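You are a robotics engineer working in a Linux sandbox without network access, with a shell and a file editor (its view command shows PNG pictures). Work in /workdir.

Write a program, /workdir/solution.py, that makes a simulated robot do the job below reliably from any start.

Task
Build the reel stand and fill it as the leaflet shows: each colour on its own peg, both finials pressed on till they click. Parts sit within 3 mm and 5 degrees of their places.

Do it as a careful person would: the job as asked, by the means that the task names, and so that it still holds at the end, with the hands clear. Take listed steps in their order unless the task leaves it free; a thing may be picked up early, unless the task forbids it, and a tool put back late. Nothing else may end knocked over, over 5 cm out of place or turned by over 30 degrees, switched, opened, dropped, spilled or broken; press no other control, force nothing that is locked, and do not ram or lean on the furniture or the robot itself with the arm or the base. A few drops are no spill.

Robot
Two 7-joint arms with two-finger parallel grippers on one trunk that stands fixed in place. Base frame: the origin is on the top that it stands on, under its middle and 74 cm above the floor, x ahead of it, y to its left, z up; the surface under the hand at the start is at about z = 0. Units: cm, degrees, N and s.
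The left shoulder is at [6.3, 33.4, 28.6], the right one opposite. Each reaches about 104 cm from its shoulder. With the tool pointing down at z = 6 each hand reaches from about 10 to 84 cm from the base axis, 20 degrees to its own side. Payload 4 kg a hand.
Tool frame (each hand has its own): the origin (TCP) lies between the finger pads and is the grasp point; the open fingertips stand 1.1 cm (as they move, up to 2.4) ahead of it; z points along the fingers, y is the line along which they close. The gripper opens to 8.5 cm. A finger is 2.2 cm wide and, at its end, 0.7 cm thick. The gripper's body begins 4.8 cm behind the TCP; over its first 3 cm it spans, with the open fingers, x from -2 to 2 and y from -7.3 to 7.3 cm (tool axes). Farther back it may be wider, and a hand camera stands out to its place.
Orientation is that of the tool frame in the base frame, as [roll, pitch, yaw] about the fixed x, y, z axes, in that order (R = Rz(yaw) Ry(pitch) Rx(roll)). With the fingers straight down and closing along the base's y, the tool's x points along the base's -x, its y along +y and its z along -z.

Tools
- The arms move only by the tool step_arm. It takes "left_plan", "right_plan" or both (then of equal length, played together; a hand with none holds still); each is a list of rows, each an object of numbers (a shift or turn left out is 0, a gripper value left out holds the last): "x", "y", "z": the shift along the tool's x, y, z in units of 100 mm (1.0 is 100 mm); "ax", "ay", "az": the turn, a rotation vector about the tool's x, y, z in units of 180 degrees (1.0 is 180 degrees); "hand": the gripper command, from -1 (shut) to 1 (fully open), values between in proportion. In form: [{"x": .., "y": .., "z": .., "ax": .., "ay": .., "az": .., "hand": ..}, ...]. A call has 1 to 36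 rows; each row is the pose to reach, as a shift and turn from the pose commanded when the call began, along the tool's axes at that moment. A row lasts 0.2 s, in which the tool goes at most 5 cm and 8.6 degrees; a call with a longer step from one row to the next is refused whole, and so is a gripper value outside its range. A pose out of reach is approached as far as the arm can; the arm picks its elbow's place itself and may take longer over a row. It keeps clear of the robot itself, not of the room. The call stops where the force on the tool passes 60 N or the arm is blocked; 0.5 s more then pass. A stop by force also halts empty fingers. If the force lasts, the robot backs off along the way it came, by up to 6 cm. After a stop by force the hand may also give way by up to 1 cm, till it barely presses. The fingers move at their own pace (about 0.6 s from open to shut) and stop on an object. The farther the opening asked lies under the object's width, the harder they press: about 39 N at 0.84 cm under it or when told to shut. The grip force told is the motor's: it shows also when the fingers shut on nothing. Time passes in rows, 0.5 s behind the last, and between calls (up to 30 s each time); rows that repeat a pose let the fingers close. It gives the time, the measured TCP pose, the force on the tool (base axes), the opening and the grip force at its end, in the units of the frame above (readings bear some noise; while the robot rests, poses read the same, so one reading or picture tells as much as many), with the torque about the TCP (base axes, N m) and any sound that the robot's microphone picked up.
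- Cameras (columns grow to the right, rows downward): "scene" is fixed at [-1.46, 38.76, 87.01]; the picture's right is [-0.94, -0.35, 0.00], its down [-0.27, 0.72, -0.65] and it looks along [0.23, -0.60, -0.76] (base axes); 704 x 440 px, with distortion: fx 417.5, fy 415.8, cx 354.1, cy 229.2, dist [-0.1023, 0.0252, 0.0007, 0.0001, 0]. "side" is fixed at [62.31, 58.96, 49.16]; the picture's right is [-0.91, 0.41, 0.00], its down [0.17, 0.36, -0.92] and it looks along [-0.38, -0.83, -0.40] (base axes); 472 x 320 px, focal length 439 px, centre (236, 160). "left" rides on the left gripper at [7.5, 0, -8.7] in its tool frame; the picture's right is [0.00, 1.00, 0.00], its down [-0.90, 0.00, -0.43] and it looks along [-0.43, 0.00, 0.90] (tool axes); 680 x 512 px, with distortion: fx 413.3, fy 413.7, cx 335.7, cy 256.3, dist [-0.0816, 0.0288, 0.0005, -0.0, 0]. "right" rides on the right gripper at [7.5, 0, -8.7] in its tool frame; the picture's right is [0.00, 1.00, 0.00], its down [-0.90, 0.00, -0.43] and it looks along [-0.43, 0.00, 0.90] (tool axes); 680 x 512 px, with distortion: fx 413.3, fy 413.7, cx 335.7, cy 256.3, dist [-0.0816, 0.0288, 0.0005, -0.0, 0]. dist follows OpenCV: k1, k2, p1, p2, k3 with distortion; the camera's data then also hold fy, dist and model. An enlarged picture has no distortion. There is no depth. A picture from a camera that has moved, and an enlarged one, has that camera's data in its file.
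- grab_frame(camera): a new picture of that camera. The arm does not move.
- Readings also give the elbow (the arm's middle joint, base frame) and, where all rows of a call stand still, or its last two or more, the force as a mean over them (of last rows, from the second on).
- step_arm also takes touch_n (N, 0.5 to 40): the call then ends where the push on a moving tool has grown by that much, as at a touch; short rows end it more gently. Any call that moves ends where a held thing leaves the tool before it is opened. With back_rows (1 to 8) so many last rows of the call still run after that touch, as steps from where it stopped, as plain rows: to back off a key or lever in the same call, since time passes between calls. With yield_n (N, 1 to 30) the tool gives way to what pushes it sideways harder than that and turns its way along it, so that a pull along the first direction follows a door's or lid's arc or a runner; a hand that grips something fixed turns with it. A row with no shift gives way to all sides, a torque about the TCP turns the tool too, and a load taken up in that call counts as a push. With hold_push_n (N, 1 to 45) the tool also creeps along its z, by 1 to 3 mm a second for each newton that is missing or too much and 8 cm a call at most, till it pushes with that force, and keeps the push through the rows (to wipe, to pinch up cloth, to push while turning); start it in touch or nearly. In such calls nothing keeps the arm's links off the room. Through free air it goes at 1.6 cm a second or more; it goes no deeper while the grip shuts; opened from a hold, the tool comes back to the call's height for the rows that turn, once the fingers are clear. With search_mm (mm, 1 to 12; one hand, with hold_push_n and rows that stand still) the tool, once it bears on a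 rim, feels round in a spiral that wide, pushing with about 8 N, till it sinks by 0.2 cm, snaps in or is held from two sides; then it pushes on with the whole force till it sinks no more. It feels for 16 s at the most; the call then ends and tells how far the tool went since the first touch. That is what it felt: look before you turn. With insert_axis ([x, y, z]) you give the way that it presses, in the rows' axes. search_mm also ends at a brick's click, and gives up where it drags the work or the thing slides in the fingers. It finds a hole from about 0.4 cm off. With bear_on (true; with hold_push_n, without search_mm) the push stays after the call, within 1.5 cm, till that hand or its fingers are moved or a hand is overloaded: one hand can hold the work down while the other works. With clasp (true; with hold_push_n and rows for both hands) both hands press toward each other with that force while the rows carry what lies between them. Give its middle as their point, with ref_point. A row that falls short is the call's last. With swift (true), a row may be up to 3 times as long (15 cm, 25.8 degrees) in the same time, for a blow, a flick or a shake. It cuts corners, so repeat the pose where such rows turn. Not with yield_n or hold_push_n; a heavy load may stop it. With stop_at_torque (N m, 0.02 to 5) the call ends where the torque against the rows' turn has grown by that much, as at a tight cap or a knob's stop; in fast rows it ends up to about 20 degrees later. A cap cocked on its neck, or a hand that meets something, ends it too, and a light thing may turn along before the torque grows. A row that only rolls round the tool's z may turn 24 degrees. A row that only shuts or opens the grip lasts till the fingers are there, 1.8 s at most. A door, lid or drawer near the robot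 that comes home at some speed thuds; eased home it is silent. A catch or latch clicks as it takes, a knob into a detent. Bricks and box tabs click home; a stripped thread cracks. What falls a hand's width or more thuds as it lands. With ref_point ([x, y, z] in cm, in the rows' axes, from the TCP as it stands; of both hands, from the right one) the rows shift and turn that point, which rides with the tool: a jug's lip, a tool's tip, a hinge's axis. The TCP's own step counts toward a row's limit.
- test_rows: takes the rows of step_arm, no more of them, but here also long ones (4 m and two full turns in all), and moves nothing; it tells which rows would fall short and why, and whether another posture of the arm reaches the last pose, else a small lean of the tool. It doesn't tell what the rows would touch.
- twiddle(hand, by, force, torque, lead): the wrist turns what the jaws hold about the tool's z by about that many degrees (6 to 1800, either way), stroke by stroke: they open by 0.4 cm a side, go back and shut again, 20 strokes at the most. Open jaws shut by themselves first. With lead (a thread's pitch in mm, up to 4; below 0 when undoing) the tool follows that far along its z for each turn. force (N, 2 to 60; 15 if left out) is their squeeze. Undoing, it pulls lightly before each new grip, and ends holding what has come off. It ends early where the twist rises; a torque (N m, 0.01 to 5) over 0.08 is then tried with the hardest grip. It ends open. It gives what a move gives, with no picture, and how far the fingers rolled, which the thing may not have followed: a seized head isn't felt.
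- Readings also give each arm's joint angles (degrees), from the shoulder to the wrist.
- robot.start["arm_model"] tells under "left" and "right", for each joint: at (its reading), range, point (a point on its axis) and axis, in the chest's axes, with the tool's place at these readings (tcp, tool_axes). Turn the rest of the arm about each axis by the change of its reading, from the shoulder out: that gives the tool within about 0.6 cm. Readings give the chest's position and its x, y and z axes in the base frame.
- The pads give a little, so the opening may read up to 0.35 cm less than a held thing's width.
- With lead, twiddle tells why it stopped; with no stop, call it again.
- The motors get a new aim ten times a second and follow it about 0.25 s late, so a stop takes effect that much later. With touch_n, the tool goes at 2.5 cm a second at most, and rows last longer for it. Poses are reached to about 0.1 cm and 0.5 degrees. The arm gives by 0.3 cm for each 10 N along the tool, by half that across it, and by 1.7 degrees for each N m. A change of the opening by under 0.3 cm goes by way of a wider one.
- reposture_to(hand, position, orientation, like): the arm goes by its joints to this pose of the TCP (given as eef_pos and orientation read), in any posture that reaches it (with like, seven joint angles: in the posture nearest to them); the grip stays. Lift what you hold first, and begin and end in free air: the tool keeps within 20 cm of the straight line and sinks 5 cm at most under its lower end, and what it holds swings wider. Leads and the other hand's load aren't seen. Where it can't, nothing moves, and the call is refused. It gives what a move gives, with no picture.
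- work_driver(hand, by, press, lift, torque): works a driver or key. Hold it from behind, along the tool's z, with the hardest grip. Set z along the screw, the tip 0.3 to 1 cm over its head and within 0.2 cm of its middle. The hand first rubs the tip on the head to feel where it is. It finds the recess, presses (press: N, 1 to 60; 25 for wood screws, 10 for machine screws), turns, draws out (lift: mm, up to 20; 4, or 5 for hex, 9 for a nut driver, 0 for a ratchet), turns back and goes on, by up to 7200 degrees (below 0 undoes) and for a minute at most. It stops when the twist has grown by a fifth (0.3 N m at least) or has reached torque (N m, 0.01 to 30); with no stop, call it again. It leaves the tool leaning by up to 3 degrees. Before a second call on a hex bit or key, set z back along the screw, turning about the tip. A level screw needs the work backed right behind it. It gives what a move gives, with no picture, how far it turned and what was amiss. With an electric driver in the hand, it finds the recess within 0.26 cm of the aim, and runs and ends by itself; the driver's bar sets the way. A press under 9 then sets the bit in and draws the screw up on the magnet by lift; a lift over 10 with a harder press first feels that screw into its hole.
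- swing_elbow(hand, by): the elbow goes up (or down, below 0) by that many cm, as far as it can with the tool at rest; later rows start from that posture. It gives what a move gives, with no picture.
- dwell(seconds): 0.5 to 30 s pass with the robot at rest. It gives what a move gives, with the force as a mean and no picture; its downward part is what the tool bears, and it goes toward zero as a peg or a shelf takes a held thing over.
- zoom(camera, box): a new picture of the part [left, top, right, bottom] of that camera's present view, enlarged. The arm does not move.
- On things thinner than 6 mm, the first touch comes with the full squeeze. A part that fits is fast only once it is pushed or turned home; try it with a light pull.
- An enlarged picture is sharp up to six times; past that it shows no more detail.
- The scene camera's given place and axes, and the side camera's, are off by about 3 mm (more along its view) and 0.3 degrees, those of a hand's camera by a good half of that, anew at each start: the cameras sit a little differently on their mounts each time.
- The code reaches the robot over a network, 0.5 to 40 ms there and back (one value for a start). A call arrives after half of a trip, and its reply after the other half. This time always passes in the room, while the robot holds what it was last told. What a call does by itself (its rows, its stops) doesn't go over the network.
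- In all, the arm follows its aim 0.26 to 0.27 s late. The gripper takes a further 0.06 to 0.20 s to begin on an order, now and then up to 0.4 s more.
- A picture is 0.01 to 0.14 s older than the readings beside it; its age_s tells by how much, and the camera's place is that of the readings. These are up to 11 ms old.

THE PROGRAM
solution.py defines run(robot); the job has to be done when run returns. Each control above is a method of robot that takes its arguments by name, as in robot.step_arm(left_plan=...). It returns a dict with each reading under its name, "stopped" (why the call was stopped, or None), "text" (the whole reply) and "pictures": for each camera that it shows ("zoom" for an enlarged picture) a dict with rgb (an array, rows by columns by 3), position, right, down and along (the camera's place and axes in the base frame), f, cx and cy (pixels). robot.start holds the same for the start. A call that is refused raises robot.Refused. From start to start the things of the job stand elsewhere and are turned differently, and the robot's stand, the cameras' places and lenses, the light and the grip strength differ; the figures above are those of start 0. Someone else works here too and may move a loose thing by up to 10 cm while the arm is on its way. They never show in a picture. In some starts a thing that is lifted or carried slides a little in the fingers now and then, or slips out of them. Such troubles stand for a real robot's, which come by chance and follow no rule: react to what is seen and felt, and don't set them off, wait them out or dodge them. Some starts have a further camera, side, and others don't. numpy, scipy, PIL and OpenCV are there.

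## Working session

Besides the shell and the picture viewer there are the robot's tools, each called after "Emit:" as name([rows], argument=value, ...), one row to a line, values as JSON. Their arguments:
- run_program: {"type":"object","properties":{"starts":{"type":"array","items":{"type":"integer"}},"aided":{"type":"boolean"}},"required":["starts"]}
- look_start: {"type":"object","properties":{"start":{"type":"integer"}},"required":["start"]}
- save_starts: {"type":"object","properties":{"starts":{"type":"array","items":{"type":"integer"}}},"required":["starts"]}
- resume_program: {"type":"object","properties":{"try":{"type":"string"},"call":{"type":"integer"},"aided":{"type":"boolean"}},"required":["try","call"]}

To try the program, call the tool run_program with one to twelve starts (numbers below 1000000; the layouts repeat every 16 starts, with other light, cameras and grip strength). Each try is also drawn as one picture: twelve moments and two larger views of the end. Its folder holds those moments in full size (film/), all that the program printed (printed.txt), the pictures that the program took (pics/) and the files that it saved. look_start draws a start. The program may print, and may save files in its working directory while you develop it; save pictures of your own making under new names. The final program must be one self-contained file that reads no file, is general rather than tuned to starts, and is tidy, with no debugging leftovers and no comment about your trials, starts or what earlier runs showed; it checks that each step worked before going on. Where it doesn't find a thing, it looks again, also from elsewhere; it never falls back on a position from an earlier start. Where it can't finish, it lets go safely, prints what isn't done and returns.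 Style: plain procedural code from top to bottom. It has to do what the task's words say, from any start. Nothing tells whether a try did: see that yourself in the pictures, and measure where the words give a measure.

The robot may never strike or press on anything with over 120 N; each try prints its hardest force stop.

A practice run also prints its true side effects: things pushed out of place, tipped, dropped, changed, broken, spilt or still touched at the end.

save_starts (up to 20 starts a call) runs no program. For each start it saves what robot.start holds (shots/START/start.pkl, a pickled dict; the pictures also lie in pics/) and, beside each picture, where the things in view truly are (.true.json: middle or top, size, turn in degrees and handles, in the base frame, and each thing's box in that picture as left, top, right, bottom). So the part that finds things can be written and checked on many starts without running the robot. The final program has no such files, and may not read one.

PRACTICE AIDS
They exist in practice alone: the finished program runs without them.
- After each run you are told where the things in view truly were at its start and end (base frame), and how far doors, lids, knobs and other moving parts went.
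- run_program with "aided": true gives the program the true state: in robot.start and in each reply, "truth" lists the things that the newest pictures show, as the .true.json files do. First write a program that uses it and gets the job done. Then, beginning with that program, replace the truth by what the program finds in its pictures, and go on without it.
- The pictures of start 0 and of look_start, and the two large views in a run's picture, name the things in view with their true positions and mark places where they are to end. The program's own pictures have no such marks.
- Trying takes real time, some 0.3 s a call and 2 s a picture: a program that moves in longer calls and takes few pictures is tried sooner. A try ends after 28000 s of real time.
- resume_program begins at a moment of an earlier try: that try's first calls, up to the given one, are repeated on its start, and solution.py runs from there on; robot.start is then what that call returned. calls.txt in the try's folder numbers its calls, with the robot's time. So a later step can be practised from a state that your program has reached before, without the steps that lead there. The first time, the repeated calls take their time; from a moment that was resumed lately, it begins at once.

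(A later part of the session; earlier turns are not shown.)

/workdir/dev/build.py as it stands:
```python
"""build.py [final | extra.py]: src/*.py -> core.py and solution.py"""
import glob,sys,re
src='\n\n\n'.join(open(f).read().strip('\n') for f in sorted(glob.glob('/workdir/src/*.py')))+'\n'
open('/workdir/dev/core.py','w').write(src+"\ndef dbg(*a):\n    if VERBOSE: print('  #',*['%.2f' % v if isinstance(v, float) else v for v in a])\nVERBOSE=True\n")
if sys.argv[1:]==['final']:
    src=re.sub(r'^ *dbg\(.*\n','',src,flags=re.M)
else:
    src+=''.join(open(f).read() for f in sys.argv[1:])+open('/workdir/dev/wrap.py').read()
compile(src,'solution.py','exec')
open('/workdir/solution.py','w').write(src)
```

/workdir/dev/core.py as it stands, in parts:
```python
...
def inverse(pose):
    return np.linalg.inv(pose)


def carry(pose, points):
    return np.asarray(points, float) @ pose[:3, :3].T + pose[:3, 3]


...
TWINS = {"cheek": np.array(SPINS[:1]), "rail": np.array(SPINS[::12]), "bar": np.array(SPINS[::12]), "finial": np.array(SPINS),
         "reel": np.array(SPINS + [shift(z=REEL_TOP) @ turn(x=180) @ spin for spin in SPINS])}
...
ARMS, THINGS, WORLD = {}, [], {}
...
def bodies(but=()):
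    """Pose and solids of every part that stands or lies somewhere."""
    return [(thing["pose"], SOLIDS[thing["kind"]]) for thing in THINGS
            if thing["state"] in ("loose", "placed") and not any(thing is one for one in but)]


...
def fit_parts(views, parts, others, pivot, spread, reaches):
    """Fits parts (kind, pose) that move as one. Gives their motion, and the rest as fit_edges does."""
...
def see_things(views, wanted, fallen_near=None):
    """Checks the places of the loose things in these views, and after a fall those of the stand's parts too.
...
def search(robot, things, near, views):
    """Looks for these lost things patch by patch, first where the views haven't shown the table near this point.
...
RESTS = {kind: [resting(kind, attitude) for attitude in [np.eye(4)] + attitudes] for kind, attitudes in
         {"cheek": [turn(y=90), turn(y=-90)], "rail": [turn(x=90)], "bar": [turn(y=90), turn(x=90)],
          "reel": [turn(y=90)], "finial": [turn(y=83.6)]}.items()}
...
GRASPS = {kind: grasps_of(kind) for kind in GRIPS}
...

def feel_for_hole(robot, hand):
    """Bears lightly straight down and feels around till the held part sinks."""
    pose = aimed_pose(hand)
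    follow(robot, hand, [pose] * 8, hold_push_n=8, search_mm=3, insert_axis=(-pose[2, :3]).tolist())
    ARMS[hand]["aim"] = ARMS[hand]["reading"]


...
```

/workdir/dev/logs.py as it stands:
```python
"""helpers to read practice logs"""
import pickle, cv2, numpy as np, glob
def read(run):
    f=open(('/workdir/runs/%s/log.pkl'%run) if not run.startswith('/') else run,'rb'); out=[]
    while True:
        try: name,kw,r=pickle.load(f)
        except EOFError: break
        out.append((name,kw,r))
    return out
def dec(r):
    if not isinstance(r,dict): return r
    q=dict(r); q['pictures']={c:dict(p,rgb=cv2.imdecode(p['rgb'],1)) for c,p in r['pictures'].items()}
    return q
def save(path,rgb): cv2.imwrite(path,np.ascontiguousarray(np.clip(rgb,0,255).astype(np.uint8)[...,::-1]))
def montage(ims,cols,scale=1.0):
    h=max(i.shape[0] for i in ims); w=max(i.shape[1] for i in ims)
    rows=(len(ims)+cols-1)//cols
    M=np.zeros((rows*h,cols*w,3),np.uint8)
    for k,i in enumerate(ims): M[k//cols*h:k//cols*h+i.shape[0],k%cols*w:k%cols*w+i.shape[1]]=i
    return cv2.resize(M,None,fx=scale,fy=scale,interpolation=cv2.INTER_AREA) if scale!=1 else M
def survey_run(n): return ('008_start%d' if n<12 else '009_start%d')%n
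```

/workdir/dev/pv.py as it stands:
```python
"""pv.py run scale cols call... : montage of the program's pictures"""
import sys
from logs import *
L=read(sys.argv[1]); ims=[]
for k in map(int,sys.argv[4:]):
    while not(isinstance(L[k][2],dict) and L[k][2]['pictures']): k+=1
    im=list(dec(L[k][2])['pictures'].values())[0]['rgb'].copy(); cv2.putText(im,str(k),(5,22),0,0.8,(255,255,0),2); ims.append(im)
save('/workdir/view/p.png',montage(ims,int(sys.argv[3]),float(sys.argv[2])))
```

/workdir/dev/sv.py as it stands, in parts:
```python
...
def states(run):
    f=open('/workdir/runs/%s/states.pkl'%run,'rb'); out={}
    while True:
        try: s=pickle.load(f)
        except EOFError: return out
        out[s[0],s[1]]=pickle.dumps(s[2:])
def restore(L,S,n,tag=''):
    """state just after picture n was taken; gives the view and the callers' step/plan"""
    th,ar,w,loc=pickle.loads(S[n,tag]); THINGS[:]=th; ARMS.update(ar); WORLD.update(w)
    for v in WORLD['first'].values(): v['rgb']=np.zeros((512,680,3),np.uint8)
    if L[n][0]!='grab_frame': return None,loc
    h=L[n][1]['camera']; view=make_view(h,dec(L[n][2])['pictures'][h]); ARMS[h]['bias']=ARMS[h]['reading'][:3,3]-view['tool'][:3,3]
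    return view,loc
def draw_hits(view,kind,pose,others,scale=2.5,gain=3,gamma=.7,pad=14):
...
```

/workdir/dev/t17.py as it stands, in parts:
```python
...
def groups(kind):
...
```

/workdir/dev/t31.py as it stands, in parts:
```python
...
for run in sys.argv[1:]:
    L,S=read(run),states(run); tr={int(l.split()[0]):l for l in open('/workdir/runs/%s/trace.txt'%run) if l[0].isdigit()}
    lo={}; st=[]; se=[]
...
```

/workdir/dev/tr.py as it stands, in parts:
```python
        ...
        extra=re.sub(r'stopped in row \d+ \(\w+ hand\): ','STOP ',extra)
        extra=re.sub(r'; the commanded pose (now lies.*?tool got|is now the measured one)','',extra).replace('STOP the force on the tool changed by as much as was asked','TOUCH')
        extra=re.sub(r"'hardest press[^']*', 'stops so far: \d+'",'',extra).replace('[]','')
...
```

```bash
cd /workdir && grep -h -B0 "left the tool" runs/*/trace.txt | cut -c1-420; grep -l "left the tool" runs/*/trace.txt; ls runs/013_start13; cat runs/013_start13/printed.txt
```

```text
246 t451 glide/follow/call r p[26.86, -7.96, 4.13] F[-0.1, -0.3, 0.2] w0.01 g31 J[25, 44, -15, 110, -8, 49, -31] stopped in row 7 (right hand): the held thing left the tool; the commanded pose is now the measured one ['stopped in row 7 (right hand): the held thing left the tool; the commanded pose is now the measured one']
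--
544 t973 glide/follow/call r p[46.77, -30.38, 10.48] F[0.8, 0.5, 0.1] w0.01 g22 J[10, 29, 9, 111, -7, 41, -77] stopped in row 8 (right hand): the held thing left the tool; the commanded pose is now the measured one ['stopped in row 8 (right hand): the held thing left the tool; the commanded pose is now the measured one']
--
260 t429 travel/follow/call r p[51.94, -50.81, 20.73] F[0.8, 1.0, -0.2] w0.00 g29 J[-21, 30, 0, 86, 0, 64, -9] stopped in row 8 (right hand): the held thing left the tool; the commanded pose is now the measured one ['stopped in row 8 (right hand): the held thing left the tool; the commanded pose is now the measured one']
--
558 t890 travel/follow/call r p[29.56, -36.33, 15.58] F[0.0, -1.5, -0.3] w0.00 g32 J[-26, 27, -5, 114, -10, 70, -16] stopped in row 11 (right hand): the held thing left the tool; the commanded pose is now the measured one ['stopped in row 11 (right hand): the held thing left the tool; the commanded pose is now the measured one']
--
377 t595 travel/follow/call l p[52.52, -28.03, 25.73] F[-0.3, 0.4, 0.3] w0.00 g18 J[50, 52, -3, 40, -2, 65, 10] stopped in row 12 (left hand): the held thing left the tool; the commanded pose is now the measured one ['heard: thud', 'stopped in row 12 (left hand): the held thing left the tool; the commanded pose is now the measured one']
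--
157 t298 travel/follow/call r p[30.16, 25.24, 21.59] F[0.0, 0.2, 2.6] w0.00 g33 J[67, 49, -2, 48, 2, 83, 110] stopped in row 9 (right hand): the held thing left the tool; the commanded pose is now the measured one ['hardest press of base, trunk or arm so far: 46 N', 'stops so far: 6', 'stopped in row 9 (right hand): the held thing left the tool; the commanded pose is now the measured one']
--
196 t323 travel/follow/call r p[34.32, -32.05, 13.18] F[-0.6, -1.0, 0.0] w0.00 g19 J[16, 13, 18, 131, -8, 36, -52] stopped in row 12 (right hand): the held thing left the tool; the commanded pose is now the measured one ['stopped in row 12 (right hand): the held thing left the tool; the commanded pose is now the measured one']
runs/011_start0/trace.txt
runs/012_start0/trace.txt
runs/013_start0/trace.txt
runs/013_start13/trace.txt
runs/013_start2/trace.txt
runs/013_start4/trace.txt
calls.txt
film
film.png
log.pkl
pics
printed.txt
solution.py
states.pkl
trace.txt
A reel has slipped out of the fingers.
A reel has slipped out of the fingers.
The reel stand is built and filled.
real 966 s, cpu 59 s
```

```bash
cd /workdir
python3 dev/build.py
```

```text
(no output)
```

Emit:
run_program(starts=[1,2,3,7], aided=true)

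```text
start 1: the program ran to its end; ended at 1418 s after 990 calls; force stops 0; side effects: none; picture: runs/014_start1/film.png
truly, at the start (base frame, cm): reel stand base middle [25.7, -27.7, 0.9], turned 6.0 degrees; stepped cheek middle [30.9, -42.5, 8.4], turned -92.0 degrees; stepped cheek middle [27.5, -48.8, 8.4], turned -96.0 degrees; peg rail middle [29.9, -9.4, 2.2], turned 2.0 degrees; peg rail middle [42.3, 0.7, 2.2], turned -9.0 degrees; peg rail middle [16.7, 11.4, 2.2], turned -5.0 degrees; white thread reel middle [27.4, -57.3, 2.2], turned -84.0 degrees; grey thread reel middle [22.1, -58.0, 2.2], turned -132.0 degrees; brown thread reel middle [49.4, -71.5, 2.2], turned 91.0 degrees; black thread reel middle [46.4, -60.9, 2.2], turned -31.0 degrees; teal thread reel middle [1.5, -40.6, 2.2], turned -72.0 degrees; blue thread reel middle [17.6, -65.9, 2.2], turned 24.0 degrees; purple thread reel middle [28.6, -67.0, 2.2], turned -87.0 degrees; pink thread reel middle [39.1, -60.7, 2.2], turned 68.0 degrees; red thread reel middle [12.9, -43.6, 2.2], turned 123.0 degrees; orange thread reel middle [30.9, -77.0, 2.2], turned -159.0 degrees
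truly, at the end (base frame, cm): reel stand base middle [25.7, -27.6, 0.9], turned 6.0 degrees; stepped cheek middle [36.1, -26.4, 9.4], turned 7.0 degrees; stepped cheek middle [15.2, -28.8, 9.4], turned 7.0 degrees; peg rail middle [25.8, -28.5, 8.3], turned 6.0 degrees; peg rail middle [26.3, -33.5, 5.8], turned 6.0 degrees; peg rail middle [25.2, -23.6, 10.8], turned 6.0 degrees; white thread reel middle [19.4, -34.2, 7.0], turned -138.0 degrees; grey thread reel middle [24.1, -33.7, 7.0], turned -111.0 degrees; brown thread reel middle [28.6, -33.2, 7.0], turned -82.0 degrees; black thread reel middle [33.2, -32.7, 7.0], turned -70.0 degrees; teal thread reel middle [19.0, -29.2, 9.5], turned 9.0 degrees; blue thread reel middle [23.5, -28.8, 9.5], turned 15.0 degrees; purple thread reel middle [28.0, -28.3, 9.5], turned -20.0 degrees; pink thread reel middle [32.7, -27.7, 9.5], turned 75.0 degrees; red thread reel middle [18.3, -24.3, 12.0], turned 129.0 degrees; orange thread reel middle [22.9, -23.8, 12.0], turned 163.0 degrees
A part slipped out of the right hand at the step: middle rail.
The reel stand is built and filled.
real 1344 s, cpu 154 s

start 2: the program ran to its end; ended at 1685 s after 1158 calls; force stops 0; side effects: none; picture: runs/014_start2/film.png
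truly, at the start (base frame, cm): reel stand base middle [30.9, 6.4, 0.9], turned -81.0 degrees; stepped cheek middle [24.7, -10.1, 8.4], turned -88.0 degrees; stepped cheek middle [31.4, -18.8, 8.4], turned -91.0 degrees; peg rail middle [33.1, 25.1, 2.2], turned -2.0 degrees; peg rail middle [31.3, 31.9, 2.2], turned -3.0 degrees; peg rail middle [30.3, 38.1, 2.2], turned -1.0 degrees; white thread reel middle [45.9, -31.3, 2.2], turned 89.0 degrees; grey thread reel middle [38.9, -38.8, 2.2], turned -85.0 degrees; brown thread reel middle [6.8, -7.7, 2.2], turned -23.0 degrees; black thread reel middle [35.5, -46.8, 2.2], turned -159.0 degrees; teal thread reel middle [56.8, -21.7, 2.2], turned 166.0 degrees; blue thread reel middle [32.8, -25.8, 2.2], turned 31.0 degrees; purple thread reel middle [37.4, -12.6, 2.2], turned 104.0 degrees; pink thread reel middle [20.6, -31.6, 2.2], turned 141.0 degrees; red thread reel middle [63.3, -20.8, 2.2], turned 25.0 degrees; orange thread reel middle [11.6, -13.1, 2.2], turned -173.0 degrees
truly, at the end (base frame, cm): reel stand base middle [31.0, 6.5, 0.9], turned -81.0 degrees; stepped cheek middle [29.4, 16.8, 9.4], turned -81.0 degrees; stepped cheek middle [32.6, -3.9, 9.4], turned -81.0 degrees; peg rail middle [30.0, 6.3, 8.3], turned -81.0 degrees; peg rail middle [34.9, 7.0, 10.8], turned 99.0 degrees; peg rail middle [25.1, 5.5, 5.8], turned -81.0 degrees; white thread reel middle [24.1, 12.4, 7.0], turned 113.0 degrees; grey thread reel middle [24.8, 7.7, 7.0], turned -32.0 degrees; brown thread reel middle [25.5, 3.2, 7.0], turned 107.0 degrees; black thread reel middle [26.1, -1.2, 7.0], turned -75.0 degrees; teal thread reel middle [28.8, 13.1, 9.5], turned -95.0 degrees; blue thread reel middle [29.5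, 8.5, 9.5], turned -51.0 degrees; purple thread reel middle [30.3, 4.0, 9.5], turned 127.0 degrees; pink thread reel middle [31.0, -0.5, 9.5], turned -75.0 degrees; red thread reel middle [33.8, 13.9, 12.0], turned 160.0 degrees; orange thread reel middle [34.5, 9.2, 12.0], turned -166.0 degrees
A part slipped out of the left hand at the step: bottom rail.
A part slipped out of the left hand at the step: right finial.
Not done: right finial.
real 1641 s, cpu 128 s

start 3: the program ran to its end; ended at 1466 s after 1014 calls; force stops 0; side effects: none; picture: runs/014_start3/film.png
truly, at the start (base frame, cm): reel stand base middle [30.4, -2.6, 0.9], turned -90.0 degrees; stepped cheek middle [35.5, -19.7, 8.4], turned -97.0 degrees; stepped cheek middle [22.6, -27.6, 8.4], turned -81.0 degrees; peg rail middle [30.6, 13.7, 2.2], turned 0.0 degrees; peg rail middle [28.4, 22.3, 2.2], turned 12.0 degrees; peg rail middle [30.2, 36.4, 2.2], turned -170.0 degrees; white thread reel middle [56.9, -28.7, 2.2], turned -17.0 degrees; grey thread reel middle [35.2, -29.4, 2.2], turned -39.0 degrees; brown thread reel middle [6.2, -14.9, 2.2], turned 110.0 degrees; black thread reel middle [57.5, -42.8, 2.2], turned -174.0 degrees; teal thread reel middle [46.2, -54.5, 2.2], turned -10.0 degrees; blue thread reel middle [41.0, -27.8, 2.2], turned -45.0 degrees; purple thread reel middle [16.8, -35.4, 2.2], turned 88.0 degrees; pink thread reel middle [14.9, -16.4, 2.2], turned 109.0 degrees; red thread reel middle [23.4, -39.9, 2.2], turned -92.0 degrees; orange thread reel middle [27.3, -48.7, 2.2], turned 17.0 degrees
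truly, at the end (base frame, cm): reel stand base middle [30.4, -2.6, 0.9], turned -90.0 degrees; stepped cheek middle [30.4, 7.9, 9.4], turned -90.0 degrees; stepped cheek middle [30.4, -13.1, 9.4], turned -90.0 degrees; peg rail middle [34.4, -2.6, 10.8], turned -90.0 degrees; peg rail middle [24.5, -2.6, 5.8], turned 90.0 degrees; peg rail middle [29.4, -2.6, 8.3], turned -90.0 degrees; white thread reel middle [24.5, 4.3, 7.0], turned 43.0 degrees; grey thread reel middle [24.5, -0.2, 7.0], turned -129.0 degrees; brown thread reel middle [24.4, -4.9, 7.0], turned -25.0 degrees; black thread reel middle [24.5, -9.5, 7.0], turned -107.0 degrees; teal thread reel middle [29.3, 4.2, 9.5], turned 20.0 degrees; blue thread reel middle [29.5, -0.4, 9.5], turned -30.0 degrees; purple thread reel middle [29.4, -4.9, 9.5], turned -77.0 degrees; pink thread reel middle [29.3, -9.6, 9.5], turned 34.0 degrees; red thread reel middle [34.4, 4.3, 12.0], turned -27.0 degrees; orange thread reel middle [34.4, -0.4, 12.0], turned -120.0 degrees
A part slipped out of the right hand at the step: yellow reel.
The reel stand is built and filled.
real 1374 s, cpu 169 s

start 7: the program ran to its end; ended at 1190 s after 859 calls; force stops 0; side effects: none; picture: runs/014_start7/film.png
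truly, at the start (base frame, cm): reel stand base middle [25.6, -34.3, 0.9], turned -99.0 degrees; stepped cheek middle [30.0, -52.0, 8.4], turned -93.0 degrees; stepped cheek middle [31.4, -57.3, 8.4], turned -85.0 degrees; peg rail middle [32.4, -15.2, 2.2], turned 1.0 degrees; peg rail middle [30.9, -8.6, 2.2], turned 1.0 degrees; peg rail middle [49.0, -0.9, 2.2], turned 170.0 degrees; white thread reel middle [13.2, -61.9, 2.2], turned 128.0 degrees; grey thread reel middle [26.3, -67.8, 2.2], turned 48.0 degrees; brown thread reel middle [39.8, -77.6, 2.2], turned 127.0 degrees; black thread reel middle [45.3, -79.6, 2.2], turned 178.0 degrees; teal thread reel middle [6.8, -48.7, 2.2], turned -179.0 degrees; blue thread reel middle [33.8, -84.9, 2.2], turned 148.0 degrees; purple thread reel middle [26.7, -73.8, 2.2], turned 52.0 degrees; pink thread reel middle [10.3, -78.8, 2.2], turned 66.0 degrees; red thread reel middle [38.3, -64.6, 2.2], turned -2.0 degrees; orange thread reel middle [42.4, -71.1, 2.2], turned 86.0 degrees
truly, at the end (base frame, cm): reel stand base middle [25.7, -34.3, 0.9], turned -99.0 degrees; stepped cheek middle [27.4, -23.9, 9.4], turned 81.0 degrees; stepped cheek middle [23.9, -44.6, 9.4], turned 81.0 degrees; peg rail middle [21.7, -33.6, 10.8], turned 80.0 degrees; peg rail middle [26.6, -34.4, 8.3], turned 81.0 degrees; peg rail middle [31.5, -35.1, 5.8], turned 81.0 degrees; white thread reel middle [30.4, -41.9, 7.0], turned 179.0 degrees; grey thread reel middle [31.2, -37.4, 7.0], turned 129.0 degrees; brown thread reel middle [31.9, -32.8, 7.0], turned 178.0 degrees; black thread reel middle [32.7, -28.3, 7.0], turned -102.0 degrees; teal thread reel middle [25.6, -41.1, 9.5], turned -113.0 degrees; blue thread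 reel middle [26.2, -36.6, 9.5], turned -41.0 degrees; purple thread reel middle [26.9, -32.1, 9.5], turned 147.0 degrees; pink thread reel middle [27.8, -27.6, 9.5], turned -93.0 degrees; red thread reel middle [20.6, -40.3, 12.0], turned 18.0 degrees; orange thread reel middle [21.4, -35.9, 12.0], turned 91.0 degrees
The reel stand is built and filled.
real 1109 s, cpu 71 s
```

```bash
cd /workdir/dev && cat > st.py <<'EOF'
"""st.py run... [-a]: one line per STEP (only eventful ones unless -a)"""
import sys,re
ALL='-a' in sys.argv
for run in [a for a in sys.argv[1:] if a[0]!='-']:
    n=0; cur=''; odd=False; out=[]
    def flush():
        if cur and (odd or ALL): out.append(cur)
    for l in open('/workdir/runs/%s/trace.txt'%run):
        m=re.match(r'(\d+) ',l)
        if m: n=int(m.group(1))
        w=l.split(); add=''
        if l.startswith('   # STEP'):
            flush()
            m=re.match(r"   # STEP (\w+) (\w+) (\w+) \('\w+', (\d+)\) (.*)",l); cur='%d %s %s %s%s'%(n,m.group(1),m.group(2)[:3],m.group(3)[0],m.group(4)); odd=m.group(1)=='shift'
            if odd:
                v=[[float(x) for x in g.split()] for g in re.findall(r'\[([^\]]*)\]',m.group(5))]; cur+=' (%.0f,%.0f,%.1f|%.1f,%.1f,%.1f)>(%.0f,%.0f|%.0f)'%(*v[0],*v[1],*v[2][:2],v[3][2])
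            cur+=':'
        elif l.startswith('   # left'):
            odd|=' <' in cur and ' fin ' not in cur; cur+=' <%s %s%s>'%(w[2],w[3],' click' if w[4]=='True' else '')
        elif l.startswith('   # seated'):
            m=re.search(r'\] (-?[\d.]+) \[.*\] ([\d.]+) (\d+)',l); cur+=' S%s/%s/%s'%m.groups(); odd|=float(m.group(1))>0.3 or float(m.group(2))<0.6
        elif 'no way' in l: add=' noway'
        elif 'REFUSED' in l: add=' REFUSED@%d'%n
        elif 'left the tool' in l: add=' SLIP@%d'%n
        elif l.startswith('   # DROP'): add=' DROP@%d'%n
        elif l.startswith('   # SKIP'): add=' SKIP@%d'%n
        elif l.startswith('   # home'): add=' home'+w[-1]
        elif l.startswith('   # nudge'): add=' nudge@%d'%n
        elif 'feel_for' in l: add=' feel'
        elif 'stopped' in l and 'as much as was asked' not in l: add=' STOP@%d'%n
        elif 'take/glide' in l and 'as was asked' in l: add=' taketouch@%d'%n
        elif l.startswith('   # load') and (int(w[-1])>0 or w[-4]=='True'):
            cur+=' L%s/%s%s'%(w[-3],w[-1],'s'*(w[-4]=='True')); odd|=w[-4]=='True'
        elif l.startswith('   # stand') and float(w[-2])<0.6 and ' st0' not in cur[-18:]: add=' st%s/%s@%d'%(w[-2],w[-1],n)
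        elif l.startswith('   # found') and ':' in cur: cur+=' f:%s%s'%(w[2][:3],w[-1])
        elif l.startswith('   # doubtful'): cur+=' ?%s%s'%(w[2][:3],w[-2]); odd|=float(w[-2])<0.5
        elif 'look_over/look' in l and 'grab' in l: add=' o'
        if 'heard' in l and 'snap' not in l: add+=' '+re.search(r'heard: (\w+)',l).group(1)
        if add: cur+=add; odd=True
    flush(); print('==',run); print('\n'.join(re.sub(r'( noway){2,}',lambda m:' noway*%d'%(len(m.group(0))//6),o)[:500] for o in out))
EOF
python3 st.py 014_start1 014_start2 014_start3 014_start7
```

```text
== 014_start1
 o o o o o o o o o
108 left che r34: L0.97/0s <0.00 0.01> S-0.00/0.97/281
143 right che r1: L1.00/0s <-0.01 0.03> S-0.01/0.95/214
177 bottom rai r2: L0.98/0s <-0.05 -0.00> S-0.03/0.93/265
212 middle rai r2: SLIP@228 thud o o o f:rai0.89
452 yellow ree r0: ?lea0.54 f:lea0.66 L0.90/0s <0.25 0.26> S0.01/0.87/146
487 green ree r0: L0.90/0s <0.26 0.27> S0.08/0.92/148
551 blue ree r5: ?ree0.65 f:ree0.40 L0.88/0s <0.05 0.05> S0.14/0.91/159
652 white ree r8: ?ree0.66 f:ree0.48 L0.69/27 L0.70/25 L0.65/29 <0.02 0.03> S0.07/0.58/163
683 grey ree r5: L0.82/0s <0.04 0.05> S0.10/0.91/159
780 top bar r0: L0.97/0s L0.98/0s <-0.42 1.61> L0.94/0s L1.00/0s L1.00/0s <1.56 3.13> <0.25 0.27> S0.49/0.92/126 o o o ?lea0.70 f:lea0.72 f:bar0.87 home0.07
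902 right fin r0: <-0.17 -0.17 click> S0.08/0.82/60 o o o
== 014_start2
 o o o o o o o o o
94 left che r0: L0.98/0s <0.03 0.05> S0.01/0.92/205
132 right che r0: ?ree0.55 f:ree0.39 L0.93/0s <0.04 0.06> S0.03/0.91/205
164 bottom rai r0: ?rai0.15 f:rai0.63
173 bottom rai l2: o o o ?lea0.64 f:lea0.76 f:rai0.89
273 middle rai r24: L0.91/0s <-0.00 0.00> S-0.02/0.86/330
399 orange ree r2: L0.77/11s L0.78/8 L0.81/3 <0.17 0.18> S0.04/0.96/157
431 yellow ree r8: L0.74/16s L0.74/17 L0.72/21 <3.34 3.35> feel L0.79/6 <0.16 0.17> S0.04/0.81/164
505 teal ree r0: ?ree0.67 f:ree0.49 L0.67/29 L0.71/22 L0.84/0s <0.13 0.20> S0.11/0.78/150
582 purple ree r0: L0.72/20s L0.71/22 L0.71/23 <3.48 3.48> feel L0.80/5s <0.13 0.15> S0.11/0.88/150
650 white ree r0: ?ree0.69 f:ree0.51 L0.54/29s L0.44/29 L0.53/29s <3.86 4.15> feel L0.56/29s <3.29 3.71> L0.50/29s L0.49/29 L0.56/29s <0.28 0.43> L0.56/29 <0.28 0.43> L0.56/29s <0.22 0.24> S-0.12/0.53/117
712 grey ree r0: L0.74/16 st0.58/525@739 L0.69/26 L0.79/6s <0.14 0.22> S0.04/0.84/146
752 brown ree r3: L0.78/9s <3.24 3.25> feel <1.08 1.10> L0.82/1 <0.90 0.92> <3.19 3.20> feel L0.81/3 <-0.01 0.11> S0.14/0.97/97
861 top bar r0: L0.97/0s L0.98/0s <-0.03 0.23> S0.02/0.94/132
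893 left fin r0: <-0.17 -0.17 click> st0.29/778@923 S-0.02/0.84/58
923 right fin r4: L0.70/24s L0.79/6s L0.64/29 L0.81/21s L0.79/7 <1.09 1.09> feel L0.77/10s <0.56 0.56> L0.84/29s <-0.37 -0.37> <-0.40 -0.40> S-0.10/0.41/63 o o o ?lea0.69 f:lea0.63 f:fin0.82
1040 shift fin l0 (40,-2,16.7|-0.0,-0.0,1.0)>(49,-2|1): SLIP@1054 o o o o o o f:fin0.60
== 014_start3
 o o o o o o o o o
101 left che r0: ?ree0.59 f:ree0.43 L1.00/0s <-0.04 0.01> S0.25/0.91/201
173 bottom rai r0: L0.93/0s L0.91/0s <-0.11 0.09> S-0.00/0.88/271
244 top rai r24: L0.97/0s <0.02 0.07> S0.01/0.95/316
316 orange ree r1: L0.90/1s <0.22 0.22> S-0.03/0.92/124
354 yellow ree r0: o o o ?lea0.68 f:lea0.64 f:ree0.80
406 yellow ree l3: ?ree0.63 f:ree0.47 ?ree0.01 ?ree0.64 f:ree0.68 f:ree0.47
421 yellow ree r0: ?ree0.67 ?ree0.69 f:ree0.43 f:ree0.36 L0.89/0s <0.29 0.30> S-0.03/0.89/136
820 top bar r1: L0.98/0s <-0.08 0.03> S0.55/0.94/99 o o o ?lea0.67 f:lea0.68 f:bar0.81 home0.06
935 right fin r6: L0.94/0s <-0.08 -0.08 click> S-0.02/0.98/57 o o o
== 014_start7
 o o o o o o o o o
251 top rai r5: L0.93/0s <-0.02 0.01> S0.01/0.91/246
348 yellow ree r1: L0.75/14s L0.75/15s L0.78/9 <-0.04 -0.03> S0.05/0.83/124
422 teal ree r5: L0.75/14s L0.75/15 <3.35 3.35> feel L0.87/0s <0.04 0.09> S0.09/0.87/161
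572 white ree r0: ?ree0.67 f:ree0.50 L0.48/29 L0.62/29s L0.57/29 <3.13 3.13> feel L0.56/29s <0.22 0.24> S-0.02/0.59/129
641 brown ree r0: L0.79/7 st0.38/600@664 <0.01 0.01> S0.13/0.95/146
715 top bar r4: L0.94/0s <-0.08 -0.08> S0.05/0.98/110
745 left fin r2: L0.78/8 L0.82/1 L0.82/1s <-0.07 -0.07 click> S0.02/0.92/61
777 right fin r2: <-0.11 -0.11 click> S0.02/0.97/61 o o o
```

View /workdir/runs/014_start2/film.png

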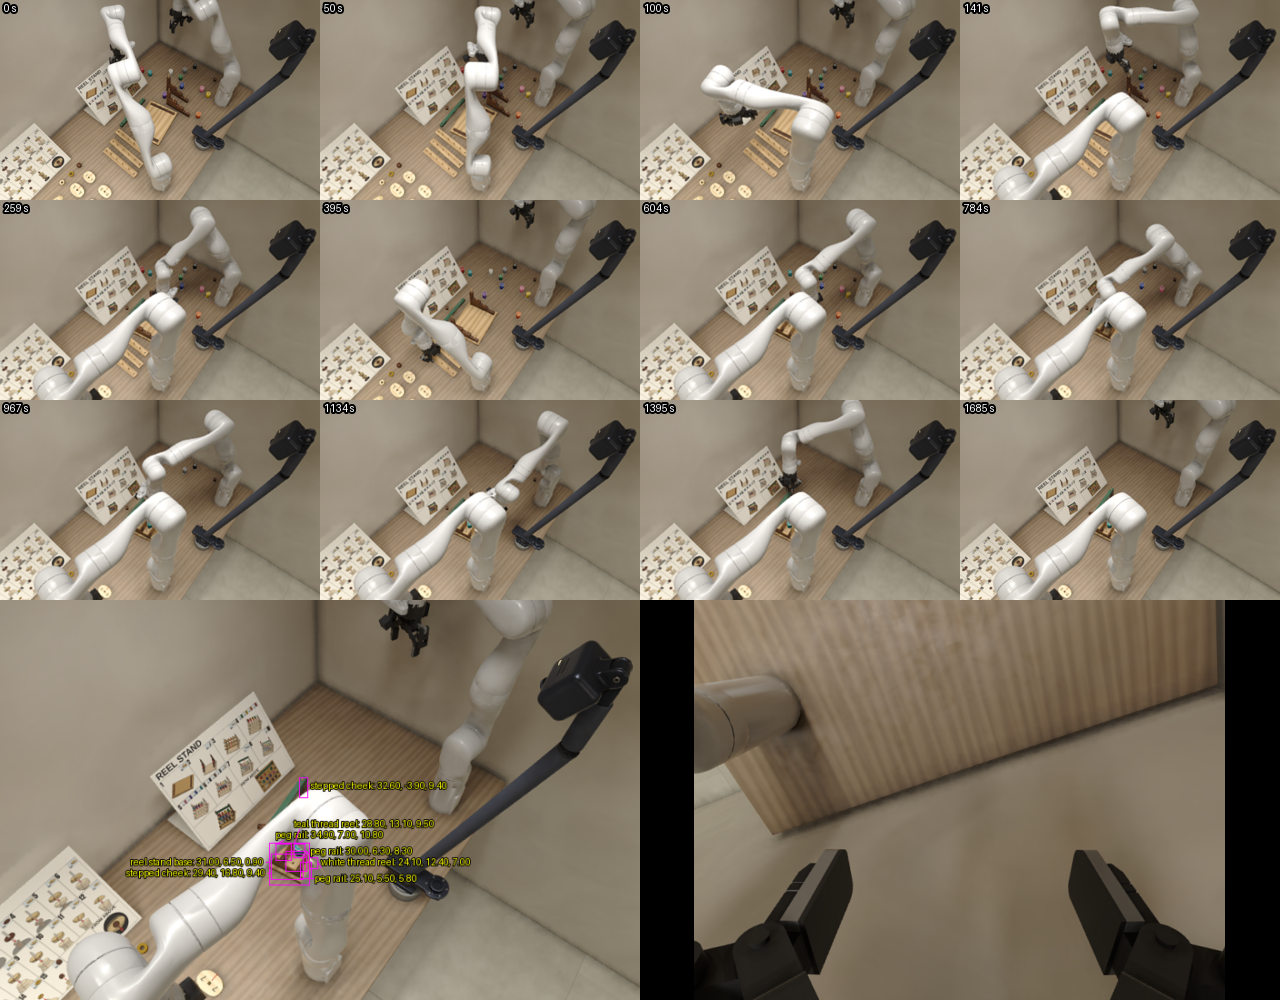

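```bash
cd /workdir/dev && python3 tr.py 014_start2 923 990 | grep -v "travel/settle" | cut -c1-190; python3 pv.py 014_start2 0.55 4 931 945 950 960 964 968 975 980
```

```text
923 # stand [-0.01 -0.03 -0.09] 0.13 [0.01 0. 0.02 0.02] 0.74 622
923 # stand [-0.68 -0.12 -0.05] -0.03 [0.01 0.01 0.03 0.04] 0.29 778
923 # seated left finial [0. 0.05 -0.02] [0. 0. 0.] -0.02 [0.07 0. 0.] 0.84 58
923 # STEP right finial right ('right' 4) [18.09 -45.63] None
924 t1330 travel r p[36.69 17.85 28.28] F[-0.3 0.4 -0.4] w4.56 g0 
925 t1331 <genexpr>/settle r p[38.74 10.31 27.4] F[0.2 0.1 0.3] w4.56 g0 
926 t1332 <genexpr>/settle r p[39.51 -0.64 25.93] F[0.6 -0.1 -0.1] w4.56 g0 
927 t1334 <genexpr>/settle r p[38.25 -10.34 24.64] F[0.3 -1.0 0.4] w4.56 g0 
928 t1335 <genexpr>/settle r p[35.61 -18.45 23.21] F[-0.7 -0.1 -0.1] w4.56 g0 
929 t1336 <genexpr>/settle r p[30.11 -28.15 20.97] F[0.7 0.2 -0.5] w4.56 g0 
930 t1338 <genexpr>/settle r p[23.76 -35.91 17.7] F[-0.3 0.9 0.0] w4.56 g0 
931 t1340 <genexpr>/settle r p[19.46 -43.92 13.08] F[0.1 -0.8 -0.2] w4.56 g0 
932 t1341 <genexpr>/settle r p[18.56 -45.6 12.17] F[0.3 -0.9 0.2] w4.56 g0 
935 t1343 take r p[18.57 -45.59 12.2] F[-0.1 0.5 -0.3] w4.56 g0 
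936 t1347 glide r p[18.47 -45.51 3.51] F[-0.5 -0.8 -0.3] w4.56 g0 
937 t1348 take/settle r p[18.55 -45.6 3.22] F[0.0 0.3 0.9] w4.56 g0 
938 t1349 set_opening r p[18.56 -45.61 3.22] F[0.3 -0.9 0.3] w2.13 g40 
939 t1351 glide r p[18.53 -45.61 8.18] F[0.4 -0.5 0.7] w2.13 g41 
940 t1352 travel r p[18.51 -45.6 8.16] F[0.3 -0.7 0.1] w2.13 g41 
941 t1354 <genexpr>/settle r p[23.81 -40.07 12.49] F[-0.1 -0.6 -0.5] w2.13 g41 
942 t1355 <genexpr>/settle r p[30.64 -32.38 16.74] F[-0.7 0.3 -0.8] w2.13 g40 
943 t1357 <genexpr>/settle r p[35.22 -25.32 19.15] F[-0.1 -0.4 -0.2] w2.13 g41 
944 t1358 <genexpr>/settle r p[38.94 -15.54 21.6] F[0.3 0.5 0.0] w2.13 g40 
945 t1360 <genexpr>/settle r p[40.11 -6.49 23.41] F[0.1 0.3 -0.3] w2.13 g40 
946 t1361 <genexpr>/settle r p[40.03 -3.27 23.95] F[0.1 0.2 0.3] w2.13 g40 
948 # moved [5.03 3.86] 0.66 0.70
948 # load [-0.04 0.16 -0.14] [0.3 4.48 0.12] True 0.70 59 24
948 # stand [0.12 0.02 -0.03] -0.04 [0.01 0.01 0.01 0.03] 0.79 563
948 # carrier [-0.01 0.02] -0.03 0.82 142
949 t1364 glide r p[40.13 -3.1 22.35] F[0.2 -0.2 -0.1] w2.13 g42 
950 t1365 insert/settle r p[40.06 -3.16 21.92] F[-0.2 0.0 -0.4] w2.13 g41 
952 # moved [0.89 0.51] 0.67 0.71
952 # load [0.53 -0.78 0.9] [0.22 -6.42 0.21] True 0.79 54 6
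952 # stand [0.02 -0.03 0.04] -0.13 [0.01 0.01 0.01 0.03] 0.83 509
952 # carrier [-0.01 0.01] 0.07 0.81 136
953 t1368 glide r p[40.14 -3.16 23.36] F[0.6 0.1 -0.8] w2.13 g41 
954 t1368 travel r p[40.13 -3.17 23.32] F[-0.1 0.2 -0.2] w2.13 g41 
955 t1370 <genexpr>/settle r p[39.71 -2.69 23.31] F[0.0 0.0 0.7] w2.13 g41 
957 # moved [0.52 1.29] 0.64 0.64
957 # load [0. -0.06 -0.] [-0. -0. -0.] False 0.64 53 29
957 # stand [-0.05 0.02 -0.02] 0.16 [0.01 0.01 0.01 0.02] 0.80 570
957 # carrier [0.01 -0.01] -0.11 0.83 141
958 t1373 glide r p[39.77 -2.63 21.49] F[0.2 -0.1 0.0] w2.13 g41 
959 t1374 insert/settle r p[39.72 -2.55 21.04] F[0.1 -0.1 0.2] w2.13 g41 
961 # moved [1.46 1.54] 0.69 0.70
961 # load [-0.12 0.31 -0.04] [0.4 20.35 -0.21] True 0.81 59 21
961 # stand [0.01 -0.02 -0.] -0.04 [0.01 0.01 0.01 0.02] 0.80 536
961 # carrier [-0.01 0.] 0.09 0.87 133
962 t1377 lower_home/settle r p[39.39 -1.9 20.69] F[-1.5 0.9 7.2] w2.13 g41 
963 t1378 lower_home/settle r p[39.35 -1.93 20.24] F[-3.3 0.6 5.1] w2.13 g41 
964 t1380 glide r p[39.3 -1.89 20.23] F[-3.0 0.2 1.6] w2.13 g41 ["TOUCH"]
966 # moved [0.45 0.28] 0.79 0.76
966 # load [-0.01 -0. 0.] [-0. -0. -0.] False 0.79 55 7
966 # left 1.09 1.09 False
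967 t1385 feel_for_hole r p[39.36 -1.63 20.23] F[-2.0 -0.5 0.2] w2.13 g41 ['the right tool went since the first touch: [-0.05 0.29 0.0]' 'STOP it sank and bears again or is held from two sid
968 t1387 glide r p[39.4 -1.57 20.2] F[-0.7 0.5 0.2] w2.13 g41 ["TOUCH"]
970 # moved [2.16 3.01] 0.65 0.72
970 # load [-0.2 0.06 -0.46] [-0.12 -6.59 0.1] True 0.77 69 10
970 # left 0.56 0.56 False
971 t1390 glide r p[39.39 -1.46 20.12] F[0.0 0.1 0.3] w2.13 g41 ["TOUCH"]
973 # moved [0.66 1.51] 0.68 0.74
973 # load [-0.53 1.04 -0.86] [0.11 8.48 -0.11] True 0.84 45 29
973 # left -0.37 -0.37 False
974 t1394 glide r p[39.43 -1.36 20.1] F[-2.5 -2.0 16.5] w2.13 g41 
976 # moved [0.86 0.71] 0.84 0.80
976 # load [-0.01 0. -0.] [-0. -0. -0.] False 0.84 43 0
976 # left -0.40 -0.40 False
977 t1397 set_opening r p[39.44 -1.38 20.12] F[-0.6 0.4 0.5] w3.76 g0 
978 t1399 glide r p[39.55 -1.33 28.23] F[-0.5 0.5 -0.1] w3.76 g0 
980 # stand [0. -0.01 0.03] 0.15 [0.01 0. 0.02 0.02] 0.77 600
980 # seated right finial [0.11 0.14 -0.1] [0. 0. -0.] -0.10 [0.1 0. 0.] 0.41 63
981 t1401 travel r p[39.55 -1.37 28.2] F[-1.2 -0.3 -0.9] w3.76 g0 
982 t1403 <genexpr>/settle r p[42.19 -8.57 30.44] F[-0.5 0.0 -0.4] w3.76 g0 
983 t1405 <genexpr>/settle r p[43.61 -17.17 33.01] F[-0.5 0.6 0.1] w3.76 g0 
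984 t1408 <genexpr>/settle r p[43.4 -24.01 35.14] F[0.1 0.7 0.1] w3.76 g0 
985 t1410 <genexpr>/settle r p[41.58 -31.52 37.78] F[0.0 1.1 0.7] w3.76 g0 
986 t1412 <genexpr>/settle r p[38.39 -38.08 40.42] F[0.6 -1.1 -0.1] w3.76 g0 
987 t1415 <genexpr>/settle r p[34.95 -42.46 42.55] F[-0.7 0.9 0.3] w3.76 g0 
988 t1416 <genexpr>/settle r p[34.1 -43.25 43.0] F[0.5 0.1 -0.4] w3.76 g0 
989 t1417 travel l p[11.12 62.54 42.91] F[-0.5 0.6 0.3] w8.48 g0 
990 t1419 <genexpr>/settle l p[21.05 62.03 42.28] F[0.3 -0.4 0.7] w8.48 g0 
```

View /workdir/view/p.png

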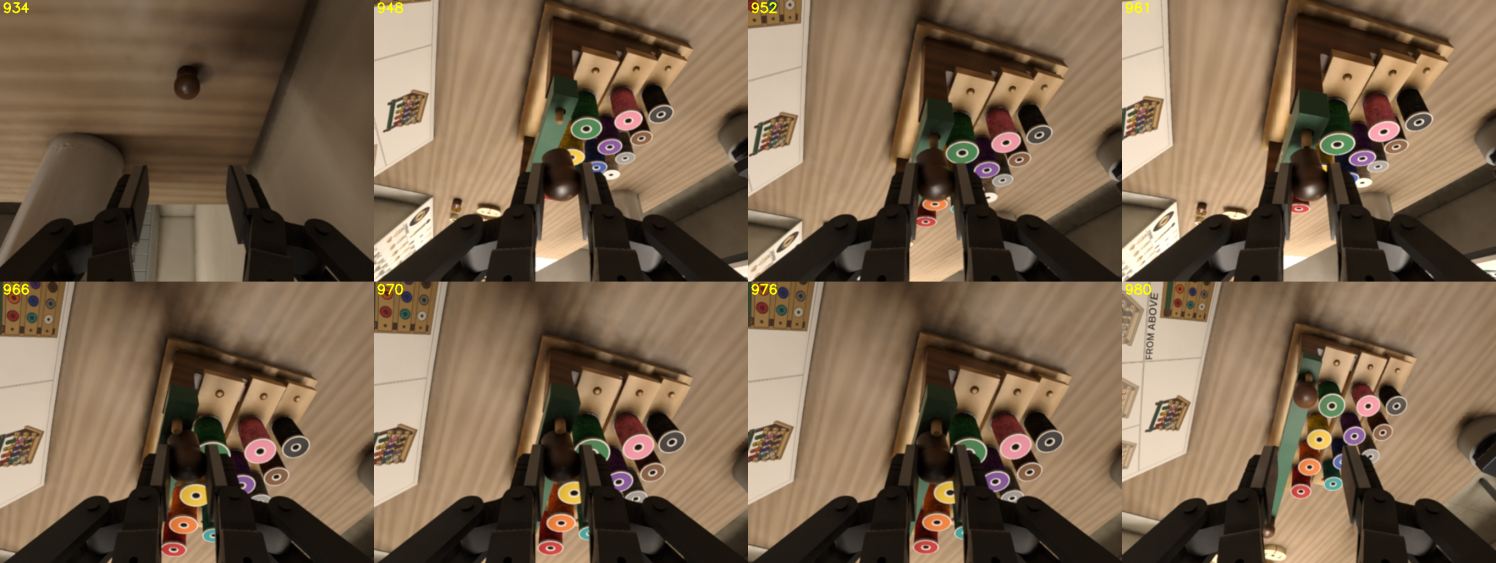

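```bash
cd /workdir/dev && cat > t33.py <<'EOF'
"""true in-hand motion vs. estimate"""
from sv import *
import sys
MID={'cheek':8.4,'rail':2.2,'reel':2.2}
for run in sys.argv[1:]:
    L,S=read(run),states(run); last=None; out=[]
    def flush():
        if out and (max(np.abs(o[1]).max() for o in out)>0.17 or max(o[2] for o in out)>1): print(run[4:],last,*['%d:%s/%d'%(n,np.array2string(d,precision=2).replace('0.','.').replace('  ',' '),t) for n,d,t in out[:5]])
    for (n,tag) in S:
        if tag: continue
        v,loc=restore(L,S,n); th=ARMS[v['hand']]['holds']
        if th is None or th['kind'] not in MID: continue
        key=(loc['step']['name'],round(np.degrees(np.arcsin(loc['plan']['grasp'][2,0]))))
        if key!=last: flush(); out=[]; last=key; first=th['in_hand']
        c=carry(v['tool']@first,[0,0,MID[th['kind']]])
        T=[t for t in L[n][2].get('truth',[]) if t['name'].endswith(th['kind']) and np.linalg.norm(t['centre']-c)<2.5]
        if T:
            if n<200 and run==sys.argv[1] and not out: print(T[0])
            out.append((n,(T[0]['centre']-c)@v['tool'][:3,:3],T[0].get('tilt',0)))
    flush()
EOF
python3 t33.py 014_start1 014_start2 014_start3 014_start7 013_start0 013_start13 013_start7 013_start4 013_start10
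```

```text
{'name': 'stepped cheek', 'centre': [15.2, -28.7, 18.4], 'size': [1.8, 17.0, 16.8], 'yaw': 6.0, 'tilt': 0, 'foot_top_z': [10.0, 26.8]}
start1 ('left cheek', -24) 128:[ .03 -.07 -.03]/0 132:[ .27 -.08 .6 ]/0 139:[ .26 -.06 .59]/0
{'name': 'stepped cheek', 'centre': [36.1, -26.5, 18.4], 'size': [1.8, 17.0, 16.8], 'yaw': 6.0, 'tilt': 0, 'foot_top_z': [10.0, 26.8]}
{'name': 'peg rail', 'centre': [26.3, -33.6, 14.8], 'size': [24.0, 3.6, 4.4], 'yaw': 6.0, 'tilt': 0, 'foot_top_z': [12.6, 17.0]}
start2 ('white reel', 0) 673:[ .02 -.03 .02]/0 677:[ .01 -.12 -.01]/10 682:[ .04 -.09 .06]/10 686:[-.07 -.03 .04]/7 693:[-.  -.01 .02]/1
start2 ('brown reel', 24) 782:[-.03 .06 -.03]/0 786:[-.08 .03 -.04]/7 791:[-.05 -.04 -.05]/7 795:[-.08 .06 -.02]/7 798:[-.06 .02 .01]/6
start3 ('bottom rail', 0) 195:[ .01 -.01 .22]/2 199:[ .07 -.08 .17]/0 204:[ .06 -.08 .22]/0
start3 ('top rail', 0) 264:[-.04 -.1  .2 ]/0 268:[-.01 -.  .32]/0 273:[-.03 -.04 .3 ]/0
start3 ('orange reel', 12) 341:[-.18 -.11 -.34]/1 345:[-.23 -.07 -.3 ]/1 350:[-.21 -.01 -.25]/1
start7 ('white reel', 0) 591:[ .03 -.04 -.01]/0 595:[-.03 .03 -. ]/0 600:[.01 .01 .05]/3 604:[ .06 -.06 .09]/2
start0 ('teal reel', -24) 369:[-.1 -.02 .02]/1 373:[-.13 -.02 -. ]/1 378:[-.11 -.03 -.03]/1 381:[-.05 -.02 -.05]/1 384:[-.1 -.04 -.02]/1
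start13 ('left cheek', 0) 73:[-.24 -.01 .16]/4 77:[-.54 .06 .27]/4 84:[-.6  .07 .28]/1
start13 ('right cheek', 0) 102:[.08 .07 .02]/0 106:[ .06 .04 -.05]/1 113:[ .23 .14 -.05]/0
start13 ('middle rail', 0) 157:[ .05 -.04 -.02]/0 161:[-.01 -.09 .84]/5 166:[-.03 -.04 .84]/0
start13 ('top rail', -24) 197:[.15 .01 .39]/4 201:[.07 .03 .2 ]/0 206:[ .13 -.01 .28]/0
start13 ('white reel', 12) 473:[.1 .1 .03]/0 477:[.1 .04 .11]/1 482:[.08 .03 .07]/0 485:[.07 .04 .06]/0 488:[.09 .06 .03]/0
start7 ('left cheek', -12) 108:[ .05 -.01 .01]/0 112:[ .02 -.09 .11]/1 119:[-.  -.06 .06]/3 122:[ .02 -.01 .07]/3 127:[ .03 -.06 .06]/6
start7 ('right cheek', -12) 161:[ .01 -.02 -.03]/0 165:[ .06 -.09 -.05]/2 172:[-.01 -.03 -.1 ]/2 177:[ .  -.03 -.15]/2 181:[-.01 -.08 -.1 ]/2
start7 ('bottom rail', 0) 251:[ .07 -.04 .06]/0 255:[ .01 .01 -. ]/0 260:[-.12 -.06 .24]/6 265:[-.12 -.04 .3 ]/0 269:[-.09 -.09 .28]/0
start4 ('right cheek', -24) 112:[ .08 -.03 .35]/3 116:[.14 .  .26]/0 123:[ .  .01 -.1 ]/3 133:[ .03 .  -.12]/0 137:[ .09 .08 -.1 ]/0
start4 ('middle rail', 24) 309:[-.12 -.01 .23]/2 313:[-.09 .  .26]/0 318:[-.13 -.06 .21]/0
start10 ('bottom rail', 0) 127:[-.01 .  -.01]/0 131:[-.05 -.  .17]/0 136:[-.01 -.04 .06]/0
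```

```bash
cd /workdir/dev && cat > t34.py <<'EOF'
"""t34.py run:call ... steady in-hand fit hits"""
from sv import *
import sys
C={}; ims=[]
for a in sys.argv[1:]:
    if ':' in a: run,a=a.split(':')
    if run not in C: C={run:(read(run),states(run))}
    L,S=C[run]; n=int(a)
    while True:
        if (n,'') in S:
            v,loc=restore(L,S,n); th=ARMS[v['hand']]['holds']
            if th is not None: break
        n+=1
    tool=v['tool']; held=tool@th['in_hand']; k=th['kind']
    m,_,s,c=fit_parts([v],[(k,held)],bodies(),tool@th['footing'],(0.1,0.1,0,0,0,0),(0.4,0.2,0.1,0.05))
    print(run,n,round(float(s),2),c,(inverse(tool)@m@held-th['in_hand'])[:3,3])
    ims.append(draw_hits(v,k,m@held,bodies(),2.6 if k=='reel' else 3.5,gamma=.55))
save('/workdir/view/p.png',montage(ims,4))
EOF
python3 t34.py 014_start2:400 432 506 583 651 713 753 930
```

```text
014_start2 418 0.69 138 [-0.03  0.06  0.01]
014_start2 452 0.64 124 [-0.01  0.03  0.01]
014_start2 530 0.67 142 [-0. -0.  0.]
014_start2 600 0.67 137 [ 0.03  0.01 -0.  ]
014_start2 673 0.44 140 [ 0.04 -0.02 -0.  ]
014_start2 739 0.74 135 [ 0.03 -0.03 -0.  ]
014_start2 782 0.76 103 [-0.01  0.01 -0.  ]
014_start2 948 0.66 50 [ 0.27 -0.01 -0.12]
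```

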